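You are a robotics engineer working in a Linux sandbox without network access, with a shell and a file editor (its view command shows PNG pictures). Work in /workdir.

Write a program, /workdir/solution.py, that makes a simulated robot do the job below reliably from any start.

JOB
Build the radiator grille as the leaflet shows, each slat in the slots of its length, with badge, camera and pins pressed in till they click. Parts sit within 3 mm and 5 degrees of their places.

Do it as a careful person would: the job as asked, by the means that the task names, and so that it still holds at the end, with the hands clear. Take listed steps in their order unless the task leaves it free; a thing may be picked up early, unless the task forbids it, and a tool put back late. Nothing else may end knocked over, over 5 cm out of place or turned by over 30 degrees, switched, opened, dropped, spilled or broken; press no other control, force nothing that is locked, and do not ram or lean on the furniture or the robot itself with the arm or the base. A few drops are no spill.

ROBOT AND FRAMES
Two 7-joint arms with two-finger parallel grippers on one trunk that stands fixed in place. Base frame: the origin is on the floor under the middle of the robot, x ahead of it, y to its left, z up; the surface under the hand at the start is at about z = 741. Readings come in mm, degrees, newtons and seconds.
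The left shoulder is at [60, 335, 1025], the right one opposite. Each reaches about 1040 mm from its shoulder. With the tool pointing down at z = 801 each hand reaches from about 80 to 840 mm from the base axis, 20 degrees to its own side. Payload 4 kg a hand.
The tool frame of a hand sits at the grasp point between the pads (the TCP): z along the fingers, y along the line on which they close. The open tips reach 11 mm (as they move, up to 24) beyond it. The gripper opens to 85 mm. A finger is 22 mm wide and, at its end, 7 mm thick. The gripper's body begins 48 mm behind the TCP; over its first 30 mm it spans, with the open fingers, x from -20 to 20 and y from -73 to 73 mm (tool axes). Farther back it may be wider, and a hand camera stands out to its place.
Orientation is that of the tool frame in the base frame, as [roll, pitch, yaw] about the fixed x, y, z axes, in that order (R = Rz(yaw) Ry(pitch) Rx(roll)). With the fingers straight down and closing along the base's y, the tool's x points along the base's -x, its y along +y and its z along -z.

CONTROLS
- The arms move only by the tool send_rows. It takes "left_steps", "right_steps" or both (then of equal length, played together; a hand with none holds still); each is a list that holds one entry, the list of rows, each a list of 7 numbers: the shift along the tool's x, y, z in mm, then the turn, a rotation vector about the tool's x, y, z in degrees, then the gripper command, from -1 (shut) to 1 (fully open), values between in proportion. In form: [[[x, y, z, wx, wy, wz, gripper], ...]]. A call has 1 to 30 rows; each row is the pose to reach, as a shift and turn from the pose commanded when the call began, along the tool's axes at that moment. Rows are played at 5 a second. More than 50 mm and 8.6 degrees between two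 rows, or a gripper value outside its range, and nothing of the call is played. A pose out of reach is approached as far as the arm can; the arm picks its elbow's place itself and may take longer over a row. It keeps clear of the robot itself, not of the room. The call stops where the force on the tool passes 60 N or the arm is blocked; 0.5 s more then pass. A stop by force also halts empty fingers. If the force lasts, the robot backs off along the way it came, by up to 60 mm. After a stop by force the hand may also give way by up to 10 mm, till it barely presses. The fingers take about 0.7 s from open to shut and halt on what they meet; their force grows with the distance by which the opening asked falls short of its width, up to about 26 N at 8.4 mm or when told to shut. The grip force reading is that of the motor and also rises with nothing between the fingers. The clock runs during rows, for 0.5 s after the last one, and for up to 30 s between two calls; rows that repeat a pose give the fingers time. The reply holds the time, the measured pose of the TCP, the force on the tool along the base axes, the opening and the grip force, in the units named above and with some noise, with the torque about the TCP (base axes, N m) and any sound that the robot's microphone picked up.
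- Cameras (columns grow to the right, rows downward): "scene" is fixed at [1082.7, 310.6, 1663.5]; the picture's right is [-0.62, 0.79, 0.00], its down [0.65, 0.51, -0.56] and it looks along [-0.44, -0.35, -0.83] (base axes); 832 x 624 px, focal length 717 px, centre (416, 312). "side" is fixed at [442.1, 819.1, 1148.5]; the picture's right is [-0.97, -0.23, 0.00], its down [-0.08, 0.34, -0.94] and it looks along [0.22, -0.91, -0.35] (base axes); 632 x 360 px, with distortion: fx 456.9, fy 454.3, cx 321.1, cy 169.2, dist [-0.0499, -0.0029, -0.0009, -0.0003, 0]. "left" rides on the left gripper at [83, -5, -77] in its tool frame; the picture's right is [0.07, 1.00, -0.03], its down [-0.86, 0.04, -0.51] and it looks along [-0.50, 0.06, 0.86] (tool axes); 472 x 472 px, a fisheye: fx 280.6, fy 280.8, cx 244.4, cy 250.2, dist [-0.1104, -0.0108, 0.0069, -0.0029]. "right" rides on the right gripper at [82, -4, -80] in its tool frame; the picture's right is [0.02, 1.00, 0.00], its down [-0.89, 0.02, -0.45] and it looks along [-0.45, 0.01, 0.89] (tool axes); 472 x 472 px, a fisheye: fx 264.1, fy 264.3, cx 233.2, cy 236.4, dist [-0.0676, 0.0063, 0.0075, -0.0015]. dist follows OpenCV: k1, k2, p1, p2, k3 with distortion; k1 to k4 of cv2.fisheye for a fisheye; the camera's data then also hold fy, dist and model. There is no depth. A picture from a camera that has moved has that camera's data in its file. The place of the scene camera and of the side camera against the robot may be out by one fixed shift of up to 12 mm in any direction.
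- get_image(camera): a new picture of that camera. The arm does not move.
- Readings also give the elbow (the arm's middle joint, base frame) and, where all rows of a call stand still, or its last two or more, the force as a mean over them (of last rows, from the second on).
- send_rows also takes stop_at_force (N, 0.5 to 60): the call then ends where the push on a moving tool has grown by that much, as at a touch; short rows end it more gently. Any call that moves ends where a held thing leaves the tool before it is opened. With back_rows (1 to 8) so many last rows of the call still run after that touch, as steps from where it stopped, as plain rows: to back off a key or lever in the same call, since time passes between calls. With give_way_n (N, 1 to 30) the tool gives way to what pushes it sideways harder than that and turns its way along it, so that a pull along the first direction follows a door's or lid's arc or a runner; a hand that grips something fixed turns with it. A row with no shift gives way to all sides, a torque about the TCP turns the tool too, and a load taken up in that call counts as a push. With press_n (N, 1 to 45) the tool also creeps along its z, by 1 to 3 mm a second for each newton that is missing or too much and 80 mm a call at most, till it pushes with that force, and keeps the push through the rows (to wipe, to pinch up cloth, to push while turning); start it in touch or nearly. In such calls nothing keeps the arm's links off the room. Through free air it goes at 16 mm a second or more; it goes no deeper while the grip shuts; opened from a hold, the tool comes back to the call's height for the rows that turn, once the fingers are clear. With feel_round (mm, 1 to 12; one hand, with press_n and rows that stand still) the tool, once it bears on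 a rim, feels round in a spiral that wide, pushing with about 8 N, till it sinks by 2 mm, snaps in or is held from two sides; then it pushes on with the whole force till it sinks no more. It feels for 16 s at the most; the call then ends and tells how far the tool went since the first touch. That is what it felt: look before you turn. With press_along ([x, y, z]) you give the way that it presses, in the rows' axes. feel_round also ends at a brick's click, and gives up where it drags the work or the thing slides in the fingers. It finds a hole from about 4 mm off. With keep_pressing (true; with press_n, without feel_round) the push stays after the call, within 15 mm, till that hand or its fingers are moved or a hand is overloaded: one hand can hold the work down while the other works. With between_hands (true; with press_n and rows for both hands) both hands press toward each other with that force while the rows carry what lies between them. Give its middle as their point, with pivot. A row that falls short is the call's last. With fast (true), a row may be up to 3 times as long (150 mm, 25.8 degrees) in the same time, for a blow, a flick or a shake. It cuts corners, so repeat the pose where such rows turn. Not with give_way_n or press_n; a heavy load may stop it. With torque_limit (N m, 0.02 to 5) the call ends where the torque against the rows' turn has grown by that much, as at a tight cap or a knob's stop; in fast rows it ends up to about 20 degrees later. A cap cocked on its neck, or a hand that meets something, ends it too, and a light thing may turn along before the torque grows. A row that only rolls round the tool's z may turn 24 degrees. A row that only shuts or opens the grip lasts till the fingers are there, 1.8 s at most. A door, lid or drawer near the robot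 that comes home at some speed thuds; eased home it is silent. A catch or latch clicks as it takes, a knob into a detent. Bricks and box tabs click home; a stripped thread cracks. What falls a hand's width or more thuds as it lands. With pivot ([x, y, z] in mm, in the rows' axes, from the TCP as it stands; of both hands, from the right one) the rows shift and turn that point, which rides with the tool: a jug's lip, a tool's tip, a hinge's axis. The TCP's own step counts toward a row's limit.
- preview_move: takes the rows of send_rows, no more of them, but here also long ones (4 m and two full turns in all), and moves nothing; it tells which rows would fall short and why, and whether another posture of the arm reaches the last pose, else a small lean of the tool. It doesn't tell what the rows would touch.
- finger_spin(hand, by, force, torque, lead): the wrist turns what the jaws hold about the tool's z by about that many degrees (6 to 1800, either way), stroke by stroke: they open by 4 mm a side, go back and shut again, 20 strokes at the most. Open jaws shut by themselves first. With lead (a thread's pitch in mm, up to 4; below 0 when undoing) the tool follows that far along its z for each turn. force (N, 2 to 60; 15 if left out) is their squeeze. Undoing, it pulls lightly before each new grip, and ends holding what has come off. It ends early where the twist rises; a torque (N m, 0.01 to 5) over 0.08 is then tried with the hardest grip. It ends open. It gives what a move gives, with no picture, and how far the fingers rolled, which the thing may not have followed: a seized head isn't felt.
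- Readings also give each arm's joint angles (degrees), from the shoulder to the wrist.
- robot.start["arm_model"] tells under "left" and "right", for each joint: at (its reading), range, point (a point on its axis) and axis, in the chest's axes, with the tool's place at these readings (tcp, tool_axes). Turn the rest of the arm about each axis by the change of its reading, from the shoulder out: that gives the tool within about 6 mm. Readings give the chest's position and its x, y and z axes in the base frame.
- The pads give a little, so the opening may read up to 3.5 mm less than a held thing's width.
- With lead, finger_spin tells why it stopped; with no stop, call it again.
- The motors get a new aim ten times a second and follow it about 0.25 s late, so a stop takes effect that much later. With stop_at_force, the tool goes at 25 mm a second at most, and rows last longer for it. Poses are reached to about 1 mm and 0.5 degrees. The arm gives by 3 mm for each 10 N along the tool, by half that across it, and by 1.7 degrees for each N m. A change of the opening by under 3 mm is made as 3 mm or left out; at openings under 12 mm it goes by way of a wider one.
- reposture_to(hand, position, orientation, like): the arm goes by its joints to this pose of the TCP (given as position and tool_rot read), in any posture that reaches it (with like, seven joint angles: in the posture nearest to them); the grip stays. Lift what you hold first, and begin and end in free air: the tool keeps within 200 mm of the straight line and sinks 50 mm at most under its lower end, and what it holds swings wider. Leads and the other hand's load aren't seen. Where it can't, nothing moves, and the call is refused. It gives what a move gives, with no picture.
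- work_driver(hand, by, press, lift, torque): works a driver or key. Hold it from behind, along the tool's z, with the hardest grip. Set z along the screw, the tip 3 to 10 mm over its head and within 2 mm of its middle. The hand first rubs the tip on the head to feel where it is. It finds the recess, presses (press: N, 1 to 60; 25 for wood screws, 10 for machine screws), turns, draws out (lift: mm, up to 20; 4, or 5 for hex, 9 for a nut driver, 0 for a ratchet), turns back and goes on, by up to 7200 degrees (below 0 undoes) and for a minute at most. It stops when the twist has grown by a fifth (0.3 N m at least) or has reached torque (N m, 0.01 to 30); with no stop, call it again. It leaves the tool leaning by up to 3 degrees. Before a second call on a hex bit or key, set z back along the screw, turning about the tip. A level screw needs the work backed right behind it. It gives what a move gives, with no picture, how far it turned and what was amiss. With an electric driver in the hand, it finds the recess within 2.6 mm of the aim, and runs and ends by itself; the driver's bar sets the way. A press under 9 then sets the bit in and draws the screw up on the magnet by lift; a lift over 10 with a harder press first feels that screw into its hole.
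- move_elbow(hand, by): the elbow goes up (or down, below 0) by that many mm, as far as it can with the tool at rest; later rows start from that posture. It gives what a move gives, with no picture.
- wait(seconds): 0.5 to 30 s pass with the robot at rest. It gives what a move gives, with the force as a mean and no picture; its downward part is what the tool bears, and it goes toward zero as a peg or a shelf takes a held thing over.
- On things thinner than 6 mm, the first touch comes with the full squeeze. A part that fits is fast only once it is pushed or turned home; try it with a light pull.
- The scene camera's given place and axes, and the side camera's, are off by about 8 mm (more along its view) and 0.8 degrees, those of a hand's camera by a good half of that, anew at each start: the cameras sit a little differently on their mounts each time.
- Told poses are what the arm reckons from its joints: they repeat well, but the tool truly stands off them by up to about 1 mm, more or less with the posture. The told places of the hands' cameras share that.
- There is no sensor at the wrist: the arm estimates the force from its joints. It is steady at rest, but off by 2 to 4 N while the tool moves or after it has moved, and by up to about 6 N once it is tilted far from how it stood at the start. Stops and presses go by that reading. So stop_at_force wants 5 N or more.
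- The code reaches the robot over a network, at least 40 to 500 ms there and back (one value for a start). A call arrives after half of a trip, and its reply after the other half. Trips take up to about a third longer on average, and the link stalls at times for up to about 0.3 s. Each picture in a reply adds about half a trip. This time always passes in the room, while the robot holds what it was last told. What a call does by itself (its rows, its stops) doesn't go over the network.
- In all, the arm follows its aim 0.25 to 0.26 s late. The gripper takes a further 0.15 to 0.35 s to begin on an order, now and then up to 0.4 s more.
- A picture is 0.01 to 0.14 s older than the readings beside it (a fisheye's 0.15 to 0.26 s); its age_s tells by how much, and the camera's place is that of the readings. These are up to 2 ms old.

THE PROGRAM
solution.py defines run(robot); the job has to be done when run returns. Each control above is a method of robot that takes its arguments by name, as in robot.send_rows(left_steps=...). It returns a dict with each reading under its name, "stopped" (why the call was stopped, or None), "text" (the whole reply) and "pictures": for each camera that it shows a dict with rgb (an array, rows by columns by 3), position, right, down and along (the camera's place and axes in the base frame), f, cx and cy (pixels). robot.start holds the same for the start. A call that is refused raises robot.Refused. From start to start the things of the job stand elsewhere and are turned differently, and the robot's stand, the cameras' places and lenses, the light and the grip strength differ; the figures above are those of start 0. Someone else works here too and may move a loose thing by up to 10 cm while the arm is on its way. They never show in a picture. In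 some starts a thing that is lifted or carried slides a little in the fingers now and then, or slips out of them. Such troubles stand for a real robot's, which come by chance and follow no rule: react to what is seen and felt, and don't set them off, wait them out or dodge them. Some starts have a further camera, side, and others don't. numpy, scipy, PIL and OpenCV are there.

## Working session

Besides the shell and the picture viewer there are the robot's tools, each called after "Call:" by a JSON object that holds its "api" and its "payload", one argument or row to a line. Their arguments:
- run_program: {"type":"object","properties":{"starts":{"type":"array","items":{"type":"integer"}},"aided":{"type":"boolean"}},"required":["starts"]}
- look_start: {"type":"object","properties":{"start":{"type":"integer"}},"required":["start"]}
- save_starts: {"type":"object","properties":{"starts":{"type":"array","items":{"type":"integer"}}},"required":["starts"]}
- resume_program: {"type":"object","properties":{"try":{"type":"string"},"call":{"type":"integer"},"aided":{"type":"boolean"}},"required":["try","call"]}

Start 0 reads:
time_s: 0.0
left_position: [438.1, 139.4, 1079.2]
left_tool_rot: [180.0, 0.1, 180.0]
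left_force: [0.0, 0.0, 0.0]
left_wrist_torque: [0.0, 0.0, 0.0]
left_finger_gap: 85.0
left_gripper_force: 0.1
left_joint angles: [-0.6, 19.5, -39.2, 81.2, 12.3, 83.5, 141.7]
left_elbow: [196.9, 338.2, 1423.0]
right_position: [484.9, -244.6, 1068.0]
right_tool_rot: [180.0, 0.0, -179.9]
right_force: [0.0, 0.0, 0.0]
right_wrist_torque: [0.0, 0.0, 0.0]
right_finger_gap: 85.0
right_gripper_force: 0.1
right_joint angles: [-28.6, 30.0, -66.5, 80.7, 27.3, 86.7, 143.7]
right_elbow: [236.0, -436.1, 1391.9]
chest position: [0.1, 0.1, 1024.9]
chest axes: [[1.0, 0.0004, 0.0], [-0.0004, 1.0, 0.0], [0.0, 0.0, 1.0]]
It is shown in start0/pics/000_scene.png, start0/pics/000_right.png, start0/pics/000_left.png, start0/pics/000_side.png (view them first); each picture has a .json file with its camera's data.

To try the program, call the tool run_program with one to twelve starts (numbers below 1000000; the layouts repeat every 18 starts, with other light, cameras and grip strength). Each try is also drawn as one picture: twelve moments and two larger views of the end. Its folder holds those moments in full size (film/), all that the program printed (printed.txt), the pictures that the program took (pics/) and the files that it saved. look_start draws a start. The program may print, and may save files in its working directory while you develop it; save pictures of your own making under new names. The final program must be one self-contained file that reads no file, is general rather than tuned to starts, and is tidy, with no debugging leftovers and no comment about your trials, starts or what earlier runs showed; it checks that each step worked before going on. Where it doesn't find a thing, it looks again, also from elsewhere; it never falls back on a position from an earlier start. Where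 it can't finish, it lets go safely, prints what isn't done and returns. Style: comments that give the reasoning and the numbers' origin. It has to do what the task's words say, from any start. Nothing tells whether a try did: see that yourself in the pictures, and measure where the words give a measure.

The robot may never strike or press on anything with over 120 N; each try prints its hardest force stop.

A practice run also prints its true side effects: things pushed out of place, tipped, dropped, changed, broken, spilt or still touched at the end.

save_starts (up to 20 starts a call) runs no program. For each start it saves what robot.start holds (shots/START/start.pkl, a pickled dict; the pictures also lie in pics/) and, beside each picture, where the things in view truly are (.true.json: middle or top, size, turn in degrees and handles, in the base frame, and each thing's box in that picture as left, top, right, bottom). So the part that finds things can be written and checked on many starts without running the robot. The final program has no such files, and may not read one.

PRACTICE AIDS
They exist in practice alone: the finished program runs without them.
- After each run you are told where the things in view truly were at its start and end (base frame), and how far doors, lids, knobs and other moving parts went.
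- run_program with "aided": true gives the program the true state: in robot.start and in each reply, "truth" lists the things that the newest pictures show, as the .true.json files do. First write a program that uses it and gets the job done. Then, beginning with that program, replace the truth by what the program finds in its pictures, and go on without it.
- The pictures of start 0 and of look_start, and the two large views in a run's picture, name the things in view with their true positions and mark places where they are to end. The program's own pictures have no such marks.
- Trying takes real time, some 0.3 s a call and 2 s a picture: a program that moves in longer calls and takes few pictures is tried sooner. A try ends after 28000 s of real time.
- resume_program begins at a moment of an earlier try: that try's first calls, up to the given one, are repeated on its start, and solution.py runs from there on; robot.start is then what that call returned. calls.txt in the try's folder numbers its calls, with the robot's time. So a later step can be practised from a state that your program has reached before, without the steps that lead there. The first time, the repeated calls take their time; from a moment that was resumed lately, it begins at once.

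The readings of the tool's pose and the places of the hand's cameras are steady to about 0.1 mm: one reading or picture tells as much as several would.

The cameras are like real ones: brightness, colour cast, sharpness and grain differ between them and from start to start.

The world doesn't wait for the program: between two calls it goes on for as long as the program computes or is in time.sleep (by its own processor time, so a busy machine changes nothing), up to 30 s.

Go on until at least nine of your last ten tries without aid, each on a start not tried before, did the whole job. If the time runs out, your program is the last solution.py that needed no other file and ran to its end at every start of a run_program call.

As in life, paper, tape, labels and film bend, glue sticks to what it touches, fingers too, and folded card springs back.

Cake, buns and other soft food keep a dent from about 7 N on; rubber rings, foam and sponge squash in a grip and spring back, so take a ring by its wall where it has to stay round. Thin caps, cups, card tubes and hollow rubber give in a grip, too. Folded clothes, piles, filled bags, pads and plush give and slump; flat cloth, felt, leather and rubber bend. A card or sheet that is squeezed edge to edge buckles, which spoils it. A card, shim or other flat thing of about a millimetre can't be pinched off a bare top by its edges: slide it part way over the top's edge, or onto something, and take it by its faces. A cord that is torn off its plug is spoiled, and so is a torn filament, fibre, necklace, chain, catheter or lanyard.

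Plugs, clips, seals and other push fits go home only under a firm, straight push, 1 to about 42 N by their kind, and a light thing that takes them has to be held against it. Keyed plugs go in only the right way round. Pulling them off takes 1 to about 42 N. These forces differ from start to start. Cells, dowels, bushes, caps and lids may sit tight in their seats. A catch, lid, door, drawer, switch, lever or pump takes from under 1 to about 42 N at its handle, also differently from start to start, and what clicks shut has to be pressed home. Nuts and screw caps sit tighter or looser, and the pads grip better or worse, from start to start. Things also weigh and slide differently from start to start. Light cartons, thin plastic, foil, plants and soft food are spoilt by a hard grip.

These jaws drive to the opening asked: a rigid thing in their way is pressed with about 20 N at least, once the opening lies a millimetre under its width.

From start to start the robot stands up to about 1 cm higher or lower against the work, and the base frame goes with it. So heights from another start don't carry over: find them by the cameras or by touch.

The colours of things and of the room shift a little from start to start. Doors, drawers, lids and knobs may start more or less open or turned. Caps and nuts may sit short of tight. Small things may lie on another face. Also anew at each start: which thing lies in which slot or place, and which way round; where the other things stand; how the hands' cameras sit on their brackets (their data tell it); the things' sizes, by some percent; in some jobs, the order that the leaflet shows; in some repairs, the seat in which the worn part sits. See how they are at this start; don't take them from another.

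```bash
cd /workdir; ls -laR . | head -50; for f in start0/pics/*.json; do echo $f; cat $f; echo; done; nproc; free -g; python -V
```

```text
.:
total 16
drwxr-xr-x  4 agent agent 4096 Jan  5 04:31 .
drwxr-xr-x 22 root  root  4096 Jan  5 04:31 ..
drwxr-xr-x  2 agent agent 4096 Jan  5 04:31 pics
drwxr-xr-x  3 agent agent 4096 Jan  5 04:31 start0

./pics:
total 8
drwxr-xr-x 2 agent agent 4096 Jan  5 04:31 .
drwxr-xr-x 4 agent agent 4096 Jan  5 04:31 ..

./start0:
total 12
drwxr-xr-x 3 agent agent 4096 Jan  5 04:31 .
drwxr-xr-x 4 agent agent 4096 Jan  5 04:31 ..
drwxr-xr-x 2 agent agent 4096 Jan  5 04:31 pics

./start0/pics:
total 1812
drwxr-xr-x 2 agent agent   4096 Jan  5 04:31 .
drwxr-xr-x 3 agent agent   4096 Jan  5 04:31 ..
-rw-r--r-- 1 agent agent    274 Jan  1  1970 000_left.json
-rw-r--r-- 1 agent agent 290127 Jan  1  1970 000_left.png
-rw-r--r-- 1 agent agent    273 Jan  1  1970 000_right.json
-rw-r--r-- 1 agent agent 314121 Jan  1  1970 000_right.png
-rw-r--r-- 1 agent agent    196 Jan  1  1970 000_scene.json
-rw-r--r-- 1 agent agent 820661 Jan  1  1970 000_scene.png
-rw-r--r-- 1 agent agent    276 Jan  1  1970 000_side.json
-rw-r--r-- 1 agent agent 400872 Jan  1  1970 000_side.png
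start0/pics/000_left.json
{"position": [353.8, 134.3, 1156.1], "right": [-0.0649, 0.9974, 0.0337], "down": [0.8615, 0.0389, 0.5062], "along": [0.5036, 0.0619, -0.8618], "f": 280.6, "cx": 244.4, "cy": 250.2, "fy": 280.8, "dist": [-0.1104, -0.0108, 0.0069, -0.0029], "model": "fisheye", "age_s": 0.172}
start0/pics/000_right.json
{"position": [402.6, -249.0, 1148.9], "right": [-0.0197, 0.9998, 0.002], "down": [0.8934, 0.0166, 0.4489], "along": [0.4488, 0.0106, -0.8936], "f": 264.1, "cx": 233.2, "cy": 236.4, "fy": 264.3, "dist": [-0.0676, 0.0063, 0.0075, -0.0015], "model": "fisheye", "age_s": 0.211}
start0/pics/000_scene.json
{"position": [1082.7, 310.6, 1663.5], "right": [-0.6176, 0.7865, 0.0], "down": [0.6506, 0.5109, -0.5619], "along": [-0.4419, -0.3471, -0.8272], "f": 716.7, "cx": 416.0, "cy": 312.0, "age_s": 0.03}
start0/pics/000_side.json
{"position": [442.1, 819.1, 1148.5], "right": [-0.9729, -0.2313, 0.0], "down": [-0.0802, 0.3373, -0.938], "along": [0.217, -0.9125, -0.3467], "f": 456.9, "cx": 321.1, "cy": 169.2, "fy": 454.3, "dist": [-0.0499, -0.0029, -0.0009, -0.0003, 0], "model": "radial", "age_s": 0.022}
2
               total        used        free      shared  buff/cache   available
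Mem:               3           0           3           0           0           3
Swap:              0           0           0
Python 3.13.15
```

View /workdir/start0/pics/000_scene.png

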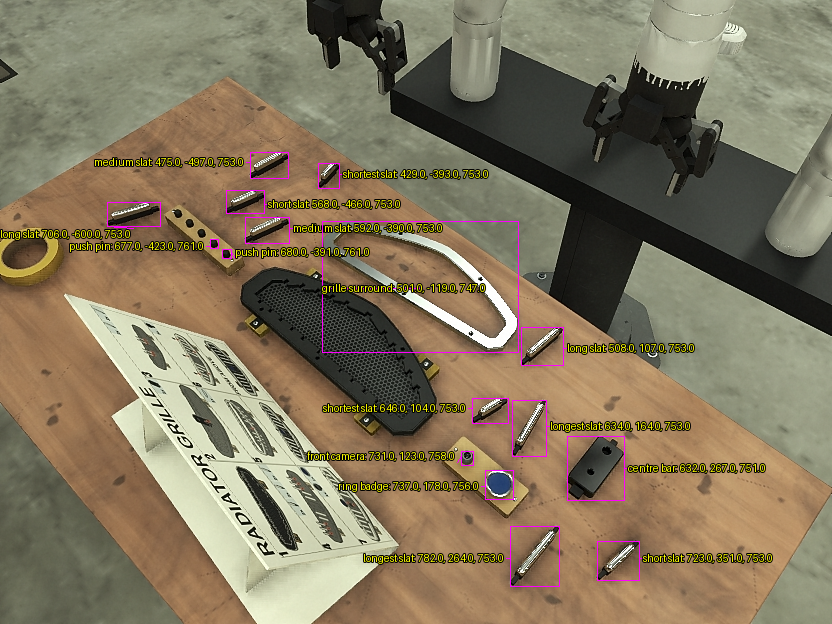

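View /workdir/start0/pics/000_right.png

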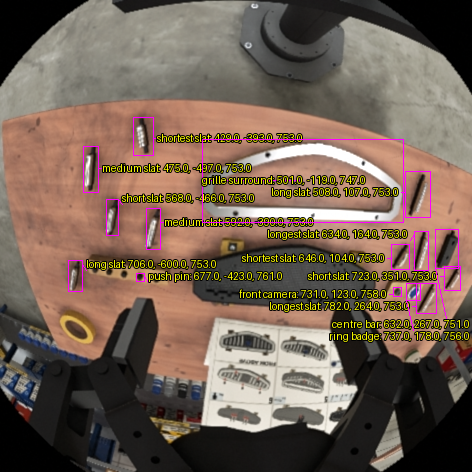

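View /workdir/start0/pics/000_left.png

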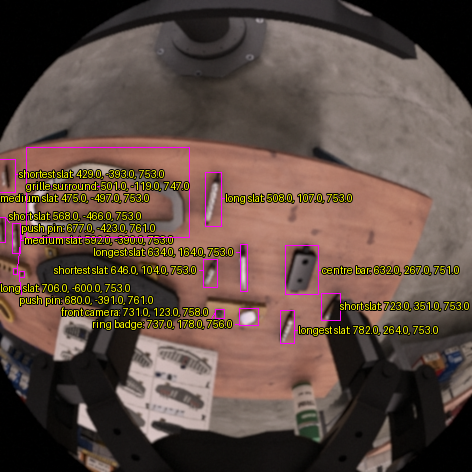

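View /workdir/start0/pics/000_side.png

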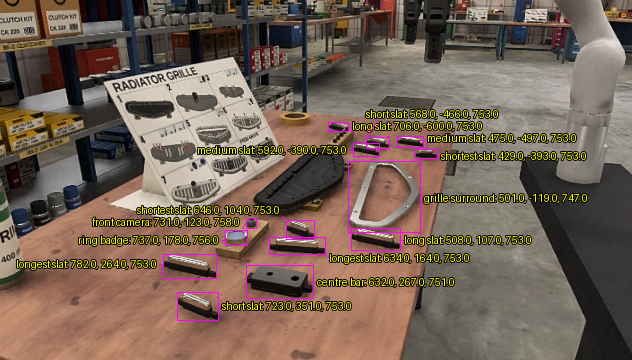

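Call:
{"api": "save_starts", "payload": {
  "starts": [0,1,2,3,4,5,6,7,8,9,10,11,12,13,14,15,16,17]
}}

```text
shots/0: start.pkl, pics/000_scene.true.json, pics/000_right.true.json, pics/000_left.true.json, pics/000_side.true.json
shots/1: start.pkl, pics/000_scene.true.json, pics/000_right.true.json, pics/000_left.true.json, pics/000_side.true.json
shots/2: start.pkl, pics/000_scene.true.json, pics/000_right.true.json, pics/000_left.true.json, pics/000_side.true.json
shots/3: start.pkl, pics/000_scene.true.json, pics/000_right.true.json, pics/000_left.true.json, pics/000_side.true.json
shots/4: start.pkl, pics/000_scene.true.json, pics/000_right.true.json, pics/000_left.true.json, pics/000_side.true.json
shots/5: start.pkl, pics/000_scene.true.json, pics/000_right.true.json, pics/000_left.true.json, pics/000_side.true.json
shots/6: start.pkl, pics/000_scene.true.json, pics/000_right.true.json, pics/000_left.true.json, pics/000_side.true.json
shots/7: start.pkl, pics/000_scene.true.json, pics/000_right.true.json, pics/000_left.true.json, pics/000_side.true.json
shots/8: start.pkl, pics/000_scene.true.json, pics/000_right.true.json, pics/000_left.true.json, pics/000_side.true.json
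shots/9: start.pkl, pics/000_scene.true.json, pics/000_right.true.json, pics/000_left.true.json, pics/000_side.true.json
shots/10: start.pkl, pics/000_scene.true.json, pics/000_right.true.json, pics/000_left.true.json, pics/000_side.true.json
shots/11: start.pkl, pics/000_scene.true.json, pics/000_right.true.json, pics/000_left.true.json, pics/000_side.true.json
shots/12: start.pkl, pics/000_scene.true.json, pics/000_right.true.json, pics/000_left.true.json, pics/000_side.true.json
shots/13: start.pkl, pics/000_scene.true.json, pics/000_right.true.json, pics/000_left.true.json, pics/000_side.true.json
shots/14: start.pkl, pics/000_scene.true.json, pics/000_right.true.json, pics/000_left.true.json, pics/000_side.true.json
shots/15: start.pkl, pics/000_scene.true.json, pics/000_right.true.json, pics/000_left.true.json, pics/000_side.true.json
shots/16: start.pkl, pics/000_scene.true.json, pics/000_right.true.json, pics/000_left.true.json, pics/000_side.true.json
shots/17: start.pkl, pics/000_scene.true.json, pics/000_right.true.json, pics/000_left.true.json, pics/000_side.true.json
```

```bash
cd /workdir; ls -R shots | head -40; cat shots/0/pics/*scene.true.json
```

```text
shots:
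0
1
10
11
12
13
14
15
16
17
2
3
4
5
6
7
8
9

shots/0:
pics
start.pkl

shots/0/pics:
000_left.json
000_left.png
000_left.true.json
000_right.json
000_right.png
000_right.true.json
000_scene.json
000_scene.png
000_scene.true.json
000_side.json
000_side.png
000_side.true.json

shots/1:
pics
{"time_s": 0.0, "things": [{"name": "longest slat", "centre": [782.0, 264.0, 753.0], "size": [10.0, 95.0, 23.0], "yaw": -96.0, "tilt": 0, "foot_top_z": [741.0, 764.0], "box": [510, 526, 559, 586]}, {"name": "longest slat", "centre": [634.0, 164.0, 753.0], "size": [10.0, 95.0, 23.0], "yaw": -84.0, "tilt": 0, "foot_top_z": [741.0, 764.0], "box": [512, 400, 546, 456]}, {"name": "long slat", "centre": [706.0, -600.0, 753.0], "size": [10.0, 89.0, 23.0], "yaw": -119.0, "tilt": 0, "foot_top_z": [741.0, 764.0], "box": [107, 202, 160, 226]}, {"name": "long slat", "centre": [508.0, 107.0, 753.0], "size": [10.0, 89.0, 23.0], "yaw": -101.0, "tilt": 0, "foot_top_z": [741.0, 764.0], "box": [521, 327, 563, 365]}, {"name": "medium slat", "centre": [592.0, -390.0, 753.0], "size": [10.0, 81.0, 23.0], "yaw": 70.0, "tilt": 0, "foot_top_z": [741.0, 764.0], "box": [245, 217, 289, 243]}, {"name": "medium slat", "centre": [475.0, -497.0, 753.0], "size": [10.0, 81.0, 23.0], "yaw": 77.0, "tilt": 0, "foot_top_z": [741.0, 764.0], "box": [250, 152, 288, 178]}, {"name": "short slat", "centre": [568.0, -466.0, 753.0], "size": [10.0, 71.0, 23.0], "yaw": 70.0, "tilt": 0, "foot_top_z": [741.0, 764.0], "box": [226, 190, 264, 213]}, {"name": "short slat", "centre": [723.0, 351.0, 753.0], "size": [10.0, 71.0, 23.0], "yaw": 75.0, "tilt": 0, "foot_top_z": [741.0, 764.0], "box": [597, 541, 639, 580]}, {"name": "shortest slat", "centre": [646.0, 104.0, 753.0], "size": [10.0, 60.0, 23.0], "yaw": 70.0, "tilt": 0, "foot_top_z": [741.0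, 764.0], "box": [472, 398, 508, 423]}, {"name": "shortest slat", "centre": [429.0, -393.0, 753.0], "size": [10.0, 60.0, 23.0], "yaw": 97.0, "tilt": 0, "foot_top_z": [741.0, 764.0], "box": [318, 163, 339, 188]}, {"name": "centre bar", "centre": [632.0, 267.0, 751.0], "size": [41.0, 102.0, 19.0], "yaw": -94.0, "tilt": 0, "foot_top_z": [741.0, 760.0], "box": [567, 436, 624, 500]}, {"name": "grille surround", "centre": [501.0, -119.0, 747.0], "size": [363.0, 129.0, 11.0], "yaw": -90.0, "tilt": 0, "foot_top_z": [741.0, 752.0], "box": [322, 221, 518, 352]}, {"name": "ring badge", "centre": [737.0, 178.0, 756.0], "size": [37.0, 37.0, 19.0], "yaw": -96.0, "tilt": 0, "foot_top_z": [747.0, 765.0], "box": [485, 470, 513, 499]}, {"name": "front camera", "centre": [731.0, 123.0, 758.0], "size": [16.0, 16.0, 22.0], "yaw": -96.0, "tilt": 0, "foot_top_z": [747.0, 769.0], "box": [461, 451, 473, 465]}, {"name": "push pin", "centre": [680.0, -391.0, 761.0], "size": [12.0, 12.0, 28.0], "yaw": -96.0, "tilt": 0, "foot_top_z": [747.0, 775.0], "box": [222, 249, 231, 258]}, {"name": "push pin", "centre": [677.0, -423.0, 761.0], "size": [12.0, 12.0, 28.0], "yaw": -96.0, "tilt": 0, "foot_top_z": [747.0, 775.0], "box": [210, 239, 218, 248]}]}
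```

```bash
cd /workdir; cat > /tmp/a.py <<'E'
import json,glob,pickle
for s in [0,1,2,3]:
    d={}
    for f in glob.glob(f'shots/{s}/pics/*.true.json'):
        for t in json.load(open(f))['things']:
            t.pop('box',None)
            d[(t['name'],tuple(t.get('centre',t.get('top',[0]))))]=t
    print(s)
    for k in sorted(d): print('  ',d[k])
st=pickle.load(open('shots/0/start.pkl','rb'))
for k,v in st.items():
    if k!='pictures': print(k,v)
print({k:{a:(b if a!='rgb' else b.shape) for a,b in v.items()} for k,v in st['pictures'].items()})
E
python /tmp/a.py; pip list 2>/dev/null
```

```text
0
   {'name': 'centre bar', 'centre': [632.0, 267.0, 751.0], 'size': [41.0, 102.0, 19.0], 'yaw': -94.0, 'tilt': 0, 'foot_top_z': [741.0, 760.0]}
   {'name': 'front camera', 'centre': [731.0, 123.0, 758.0], 'size': [16.0, 16.0, 22.0], 'yaw': -96.0, 'tilt': 0, 'foot_top_z': [747.0, 769.0]}
   {'name': 'grille surround', 'centre': [501.0, -119.0, 747.0], 'size': [363.0, 129.0, 11.0], 'yaw': -90.0, 'tilt': 0, 'foot_top_z': [741.0, 752.0]}
   {'name': 'long slat', 'centre': [508.0, 107.0, 753.0], 'size': [10.0, 89.0, 23.0], 'yaw': -101.0, 'tilt': 0, 'foot_top_z': [741.0, 764.0]}
   {'name': 'long slat', 'centre': [706.0, -600.0, 753.0], 'size': [10.0, 89.0, 23.0], 'yaw': -119.0, 'tilt': 0, 'foot_top_z': [741.0, 764.0]}
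   {'name': 'longest slat', 'centre': [634.0, 164.0, 753.0], 'size': [10.0, 95.0, 23.0], 'yaw': -84.0, 'tilt': 0, 'foot_top_z': [741.0, 764.0]}
   {'name': 'longest slat', 'centre': [782.0, 264.0, 753.0], 'size': [10.0, 95.0, 23.0], 'yaw': -96.0, 'tilt': 0, 'foot_top_z': [741.0, 764.0]}
   {'name': 'medium slat', 'centre': [475.0, -497.0, 753.0], 'size': [10.0, 81.0, 23.0], 'yaw': 77.0, 'tilt': 0, 'foot_top_z': [741.0, 764.0]}
   {'name': 'medium slat', 'centre': [592.0, -390.0, 753.0], 'size': [10.0, 81.0, 23.0], 'yaw': 70.0, 'tilt': 0, 'foot_top_z': [741.0, 764.0]}
   {'name': 'push pin', 'centre': [677.0, -423.0, 761.0], 'size': [12.0, 12.0, 28.0], 'yaw': -96.0, 'tilt': 0, 'foot_top_z': [747.0, 775.0]}
   {'name': 'push pin', 'centre': [680.0, -391.0, 761.0], 'size': [12.0, 12.0, 28.0], 'yaw': -96.0, 'tilt': 0, 'foot_top_z': [747.0, 775.0]}
   {'name': 'ring badge', 'centre': [737.0, 178.0, 756.0], 'size': [37.0, 37.0, 19.0], 'yaw': -96.0, 'tilt': 0, 'foot_top_z': [747.0, 765.0]}
   {'name': 'short slat', 'centre': [568.0, -466.0, 753.0], 'size': [10.0, 71.0, 23.0], 'yaw': 70.0, 'tilt': 0, 'foot_top_z': [741.0, 764.0]}
   {'name': 'short slat', 'centre': [723.0, 351.0, 753.0], 'size': [10.0, 71.0, 23.0], 'yaw': 75.0, 'tilt': 0, 'foot_top_z': [741.0, 764.0]}
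   {'name': 'shortest slat', 'centre': [429.0, -393.0, 753.0], 'size': [10.0, 60.0, 23.0], 'yaw': 97.0, 'tilt': 0, 'foot_top_z': [741.0, 764.0]}
   {'name': 'shortest slat', 'centre': [646.0, 104.0, 753.0], 'size': [10.0, 60.0, 23.0], 'yaw': 70.0, 'tilt': 0, 'foot_top_z': [741.0, 764.0]}
1
   {'name': 'centre bar', 'centre': [514.0, 411.0, 757.0], 'size': [44.0, 111.0, 20.0], 'yaw': -97.0, 'tilt': 0, 'foot_top_z': [747.0, 767.0]}
   {'name': 'front camera', 'centre': [694.0, 272.0, 765.0], 'size': [18.0, 18.0, 24.0], 'yaw': -85.0, 'tilt': 0, 'foot_top_z': [753.0, 777.0]}
   {'name': 'grille surround', 'centre': [527.0, -11.0, 753.0], 'size': [394.0, 140.0, 12.0], 'yaw': -95.0, 'tilt': 0, 'foot_top_z': [747.0, 759.0]}
   {'name': 'long slat', 'centre': [614.0, 249.0, 759.0], 'size': [11.0, 96.0, 25.0], 'yaw': 115.0, 'tilt': 0, 'foot_top_z': [747.0, 772.0]}
   {'name': 'long slat', 'centre': [799.0, 353.0, 759.0], 'size': [11.0, 96.0, 25.0], 'yaw': 142.0, 'tilt': 0, 'foot_top_z': [747.0, 772.0]}
   {'name': 'longest slat', 'centre': [467.0, 258.0, 759.0], 'size': [11.0, 103.0, 25.0], 'yaw': 73.0, 'tilt': 0, 'foot_top_z': [747.0, 772.0]}
   {'name': 'longest slat', 'centre': [499.0, 344.0, 759.0], 'size': [11.0, 103.0, 25.0], 'yaw': 111.0, 'tilt': 0, 'foot_top_z': [747.0, 772.0]}
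   {'name': 'medium slat', 'centre': [515.0, -278.0, 759.0], 'size': [11.0, 88.0, 25.0], 'yaw': 77.0, 'tilt': 0, 'foot_top_z': [747.0, 772.0]}
   {'name': 'medium slat', 'centre': [629.0, -245.0, 759.0], 'size': [11.0, 88.0, 25.0], 'yaw': 95.0, 'tilt': 0, 'foot_top_z': [747.0, 772.0]}
   {'name': 'push pin', 'centre': [738.0, -234.0, 768.0], 'size': [13.0, 13.0, 30.0], 'yaw': -85.0, 'tilt': 0, 'foot_top_z': [753.0, 783.0]}
   {'name': 'push pin', 'centre': [741.0, -269.0, 768.0], 'size': [13.0, 13.0, 30.0], 'yaw': -85.0, 'tilt': 0, 'foot_top_z': [753.0, 783.0]}
   {'name': 'ring badge', 'centre': [688.0, 333.0, 763.0], 'size': [40.0, 40.0, 20.0], 'yaw': -85.0, 'tilt': 0, 'foot_top_z': [753.0, 773.0]}
   {'name': 'short slat', 'centre': [631.0, -286.0, 759.0], 'size': [11.0, 77.0, 25.0], 'yaw': 82.0, 'tilt': 0, 'foot_top_z': [747.0, 772.0]}
   {'name': 'short slat', 'centre': [665.0, -454.0, 759.0], 'size': [11.0, 77.0, 25.0], 'yaw': 70.0, 'tilt': 0, 'foot_top_z': [747.0, 772.0]}
   {'name': 'shortest slat', 'centre': [537.0, -370.0, 759.0], 'size': [11.0, 65.0, 25.0], 'yaw': -80.0, 'tilt': 0, 'foot_top_z': [747.0, 772.0]}
   {'name': 'shortest slat', 'centre': [593.0, 465.0, 759.0], 'size': [11.0, 65.0, 25.0], 'yaw': -119.0, 'tilt': 0, 'foot_top_z': [747.0, 772.0]}
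2
   {'name': 'centre bar', 'centre': [513.0, 346.0, 758.0], 'size': [41.0, 102.0, 19.0], 'yaw': -98.0, 'tilt': 0, 'foot_top_z': [749.0, 768.0]}
   {'name': 'front camera', 'centre': [714.0, 205.0, 766.0], 'size': [16.0, 16.0, 22.0], 'yaw': -89.0, 'tilt': 0, 'foot_top_z': [755.0, 777.0]}
   {'name': 'grille surround', 'centre': [524.0, -40.0, 755.0], 'size': [363.0, 129.0, 11.0], 'yaw': -99.0, 'tilt': 0, 'foot_top_z': [749.0, 760.0]}
   {'name': 'long slat', 'centre': [497.0, -356.0, 761.0], 'size': [10.0, 89.0, 23.0], 'yaw': -71.0, 'tilt': 0, 'foot_top_z': [749.0, 772.0]}
   {'name': 'long slat', 'centre': [599.0, 243.0, 761.0], 'size': [10.0, 89.0, 23.0], 'yaw': -83.0, 'tilt': 0, 'foot_top_z': [749.0, 772.0]}
   {'name': 'longest slat', 'centre': [608.0, 323.0, 761.0], 'size': [10.0, 95.0, 23.0], 'yaw': -65.0, 'tilt': 0, 'foot_top_z': [749.0, 772.0]}
   {'name': 'longest slat', 'centre': [685.0, -258.0, 761.0], 'size': [10.0, 95.0, 23.0], 'yaw': -94.0, 'tilt': 0, 'foot_top_z': [749.0, 772.0]}
   {'name': 'medium slat', 'centre': [523.0, -449.0, 761.0], 'size': [10.0, 81.0, 23.0], 'yaw': 111.0, 'tilt': 0, 'foot_top_z': [749.0, 772.0]}
   {'name': 'medium slat', 'centre': [653.0, -334.0, 761.0], 'size': [10.0, 81.0, 23.0], 'yaw': 72.0, 'tilt': 0, 'foot_top_z': [749.0, 772.0]}
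   {'name': 'push pin', 'centre': [722.0, -343.0, 769.0], 'size': [12.0, 12.0, 28.0], 'yaw': -89.0, 'tilt': 0, 'foot_top_z': [755.0, 783.0]}
   {'name': 'push pin', 'centre': [722.0, -311.0, 769.0], 'size': [12.0, 12.0, 28.0], 'yaw': -89.0, 'tilt': 0, 'foot_top_z': [755.0, 783.0]}
   {'name': 'ring badge', 'centre': [713.0, 261.0, 764.0], 'size': [37.0, 37.0, 19.0], 'yaw': -89.0, 'tilt': 0, 'foot_top_z': [755.0, 773.0]}
   {'name': 'short slat', 'centre': [578.0, 206.0, 761.0], 'size': [10.0, 71.0, 23.0], 'yaw': 89.0, 'tilt': 0, 'foot_top_z': [749.0, 772.0]}
   {'name': 'short slat', 'centre': [648.0, 388.0, 761.0], 'size': [10.0, 71.0, 23.0], 'yaw': 62.0, 'tilt': 0, 'foot_top_z': [749.0, 772.0]}
   {'name': 'shortest slat', 'centre': [456.0, 181.0, 761.0], 'size': [10.0, 60.0, 23.0], 'yaw': 103.0, 'tilt': 0, 'foot_top_z': [749.0, 772.0]}
   {'name': 'shortest slat', 'centre': [818.0, -484.0, 761.0], 'size': [10.0, 60.0, 23.0], 'yaw': 115.0, 'tilt': 0, 'foot_top_z': [749.0, 772.0]}
3
   {'name': 'centre bar', 'centre': [634.0, 338.0, 743.0], 'size': [41.0, 102.0, 19.0], 'yaw': -80.0, 'tilt': 0, 'foot_top_z': [734.0, 753.0]}
   {'name': 'front camera', 'centre': [736.0, 180.0, 751.0], 'size': [16.0, 16.0, 22.0], 'yaw': -93.0, 'tilt': 0, 'foot_top_z': [740.0, 762.0]}
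   {'name': 'grille surround', 'centre': [550.0, -70.0, 740.0], 'size': [361.0, 129.0, 11.0], 'yaw': -88.0, 'tilt': 0, 'foot_top_z': [734.0, 745.0]}
   {'name': 'long slat', 'centre': [554.0, -404.0, 746.0], 'size': [10.0, 88.0, 23.0], 'yaw': -103.0, 'tilt': 0, 'foot_top_z': [734.0, 757.0]}
   {'name': 'long slat', 'centre': [796.0, 330.0, 746.0], 'size': [10.0, 88.0, 23.0], 'yaw': -86.0, 'tilt': 0, 'foot_top_z': [734.0, 757.0]}
   {'name': 'longest slat', 'centre': [479.0, -292.0, 746.0], 'size': [10.0, 95.0, 23.0], 'yaw': -70.0, 'tilt': 0, 'foot_top_z': [734.0, 757.0]}
   {'name': 'longest slat', 'centre': [550.0, -322.0, 746.0], 'size': [10.0, 95.0, 23.0], 'yaw': 101.0, 'tilt': 0, 'foot_top_z': [734.0, 757.0]}
   {'name': 'medium slat', 'centre': [457.0, -388.0, 746.0], 'size': [10.0, 80.0, 23.0], 'yaw': -66.0, 'tilt': 0, 'foot_top_z': [734.0, 757.0]}
   {'name': 'medium slat', 'centre': [807.0, -534.0, 746.0], 'size': [10.0, 80.0, 23.0], 'yaw': -123.0, 'tilt': 0, 'foot_top_z': [734.0, 757.0]}
   {'name': 'push pin', 'centre': [710.0, -368.0, 753.0], 'size': [12.0, 12.0, 28.0], 'yaw': -93.0, 'tilt': 0, 'foot_top_z': [740.0, 767.0]}
   {'name': 'push pin', 'centre': [712.0, -336.0, 753.0], 'size': [12.0, 12.0, 28.0], 'yaw': -93.0, 'tilt': 0, 'foot_top_z': [740.0, 767.0]}
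   {'name': 'ring badge', 'centre': [738.0, 236.0, 749.0], 'size': [36.0, 36.0, 19.0], 'yaw': -93.0, 'tilt': 0, 'foot_top_z': [740.0, 758.0]}
   {'name': 'short slat', 'centre': [633.0, 157.0, 746.0], 'size': [10.0, 71.0, 23.0], 'yaw': 118.0, 'tilt': 0, 'foot_top_z': [734.0, 757.0]}
   {'name': 'short slat', 'centre': [647.0, 245.0, 746.0], 'size': [10.0, 71.0, 23.0], 'yaw': -108.0, 'tilt': 0, 'foot_top_z': [734.0, 757.0]}
   {'name': 'shortest slat', 'centre': [578.0, 218.0, 746.0], 'size': [10.0, 59.0, 23.0], 'yaw': -72.0, 'tilt': 0, 'foot_top_z': [734.0, 757.0]}
   {'name': 'shortest slat', 'centre': [816.0, 259.0, 746.0], 'size': [10.0, 59.0, 23.0], 'yaw': -80.0, 'tilt': 0, 'foot_top_z': [734.0, 757.0]}
stopped None
text time_s: 0.0
left_position: [438.1, 139.4, 1079.2]
left_tool_rot: [180.0, 0.1, 180.0]
left_force: [0.0, 0.0, 0.0]
left_wrist_torque: [0.0, 0.0, 0.0]
left_finger_gap: 85.0
left_gripper_force: 0.1
left_joint angles: [-0.6, 19.5, -39.2, 81.2, 12.3, 83.5, 141.7]
left_elbow: [196.9, 338.2, 1423.0]
right_position: [484.9, -244.6, 1068.0]
right_tool_rot: [180.0, 0.0, -179.9]
right_force: [0.0, 0.0, 0.0]
right_wrist_torque: [0.0, 0.0, 0.0]
right_finger_gap: 85.0
right_gripper_force: 0.1
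right_joint angles: [-28.6, 30.0, -66.5, 80.7, 27.3, 86.7, 143.7]
right_elbow: [236.0, -436.1, 1391.9]
chest position: [0.1, 0.1, 1024.9]
chest axes: [[1.0, 0.0004, 0.0], [-0.0004, 1.0, 0.0], [0.0, 0.0, 1.0]]
time_s 0.0
left_position [438.1, 139.4, 1079.2]
left_tool_rot [180.0, 0.1, 180.0]
left_force [0.0, 0.0, 0.0]
left_wrist_torque [0.0, 0.0, 0.0]
left_finger_gap 85.0
left_gripper_force 0.1
left_joint angles [-0.6, 19.5, -39.2, 81.2, 12.3, 83.5, 141.7]
left_elbow [196.9, 338.2, 1423.0]
right_position [484.9, -244.6, 1068.0]
right_tool_rot [180.0, 0.0, -179.9]
right_force [0.0, 0.0, 0.0]
right_wrist_torque [0.0, 0.0, 0.0]
right_finger_gap 85.0
right_gripper_force 0.1
right_joint angles [-28.6, 30.0, -66.5, 80.7, 27.3, 86.7, 143.7]
right_elbow [236.0, -436.1, 1391.9]
chest position [0.1, 0.1, 1024.9]
chest axes [[1.0, 0.0004, 0.0], [-0.0004, 1.0, 0.0], [0.0, 0.0, 1.0]]
arm_model {'left': {'at': [-0.59, 19.54, -39.18, 81.21, 12.33, 83.49, 141.68], 'range': [[-175.0, 175.0], [-126.0, 126.0], [-175.0, 175.0], [2.0, 145.0], [-175.0, 175.0], [-117.0, 117.0], [-175.0, 175.0]], 'point': [[60.0, 330.0, -128.4], [59.9, 335.4, 0.0], [130.3, 342.5, 198.3], [196.9, 338.2, 397.9], [355.6, 204.8, 375.8], [438.0, 139.3, 363.9], [438.1, 139.2, 196.4]], 'axis': [[0.0, 0.0, -1.0], [-0.0103, 0.9999, 0.0], [0.3345, 0.0034, 0.9424], [0.5874, 0.7812, -0.2114], [0.7794, -0.6164, -0.1123], [0.6204, 0.7843, 0.0008], [0.0013, 0.0, -1.0]], 'slides': [False, False, False, False, False, False, False], 'tcp': [438.3, 139.2, 54.4], 'tool_axes': [[-1.0, 0.0004, -0.0013], [0.0004, 1.0, 0.0], [0.0013, 0.0, -1.0]]}, 'right': {'at': [-28.64, 29.96, -66.53, 80.72, 27.28, 86.73, 143.69], 'range': [[-175.0, 175.0], [-126.0, 126.0], [-175.0, 175.0], [2.0, 145.0], [-175.0, 175.0], [-117.0, 117.0], [-175.0, 175.0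]], 'point': [[60.0, -330.0, -128.4], [57.4, -334.7, 0.0], [146.6, -390.7, 182.3], [235.6, -436.4, 367.5], [399.8, -308.2, 358.6], [484.8, -245.3, 352.6], [484.7, -245.0, 185.1]], 'axis': [[0.0, 0.0, 1.0], [0.4794, 0.8776, 0.0], [-0.4383, 0.2394, -0.8664], [-0.5066, 0.7304, 0.4581], [-0.8034, -0.5927, 0.0566], [-0.5936, 0.8048, 0.0006], [0.0, -0.0007, 1.0]], 'slides': [False, False, False, False, False, False, False], 'tcp': [484.7, -244.9, 43.1], 'tool_axes': [[-1.0, -0.0018, 0.0], [-0.0018, 1.0, 0.0007], [0.0, 0.0007, -1.0]]}}
{'scene': {'position': array([1082.7,  310.6, 1663.5]), 'right': array([-0.6176,  0.7865,  0.    ]), 'down': array([ 0.6506,  0.5109, -0.5619]), 'along': array([-0.4419, -0.3471, -0.8272]), 'f': 716.7, 'cx': 416.0, 'cy': 312.0, 'age_s': 0.03, 'rgb': (624, 832, 3)}, 'right': {'position': array([ 402.6, -249. , 1148.9]), 'right': array([-0.0197,  0.9998,  0.002 ]), 'down': array([0.8934, 0.0166, 0.4489]), 'along': array([ 0.4488,  0.0106, -0.8936]), 'f': 264.1, 'cx': 233.2, 'cy': 236.4, 'fy': 264.3, 'dist': array([-0.0676,  0.0063,  0.0075, -0.0015]), 'model': 'fisheye', 'age_s': 0.211, 'rgb': (472, 472, 3)}, 'left': {'position': array([ 353.8,  134.3, 1156.1]), 'right': array([-0.0649,  0.9974,  0.0337]), 'down': array([0.8615, 0.0389, 0.5062]), 'along': array([ 0.5036,  0.0619, -0.8618]), 'f': 280.6, 'cx': 244.4, 'cy': 250.2, 'fy': 280.8, 'dist': array([-0.1104, -0.0108,  0.0069, -0.0029]), 'model': 'fisheye', 'age_s': 0.172, 'rgb': (472, 472, 3)}, 'side': {'position': array([ 442.1,  819.1, 1148.5]), 'right': array([-0.9729, -0.2313,  0.    ]), 'down': array([-0.0802,  0.3373, -0.938 ]), 'along': array([ 0.217 , -0.9125, -0.3467]), 'f': 456.9, 'cx': 321.1, 'cy': 169.2, 'fy': 454.3, 'dist': array([-0.0499, -0.0029, -0.0009, -0.0003,  0.    ]), 'model':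 'radial', 'age_s': 0.022, 'rgb': (360, 632, 3)}}
```

```bash
cd /workdir; mkdir -p v; cat > /tmp/b.py <<'E'
from PIL import Image
for g in range(3):
    W=Image.new('RGB',(832*2,624*3))
    for i in range(6):
        W.paste(Image.open(f'shots/{g*6+i}/pics/000_scene.png'),((i%2)*832,(i//2)*624))
    W.save(f'v/scenes{g}.png')
E
python /tmp/b.py
```

```text
(no output)
```

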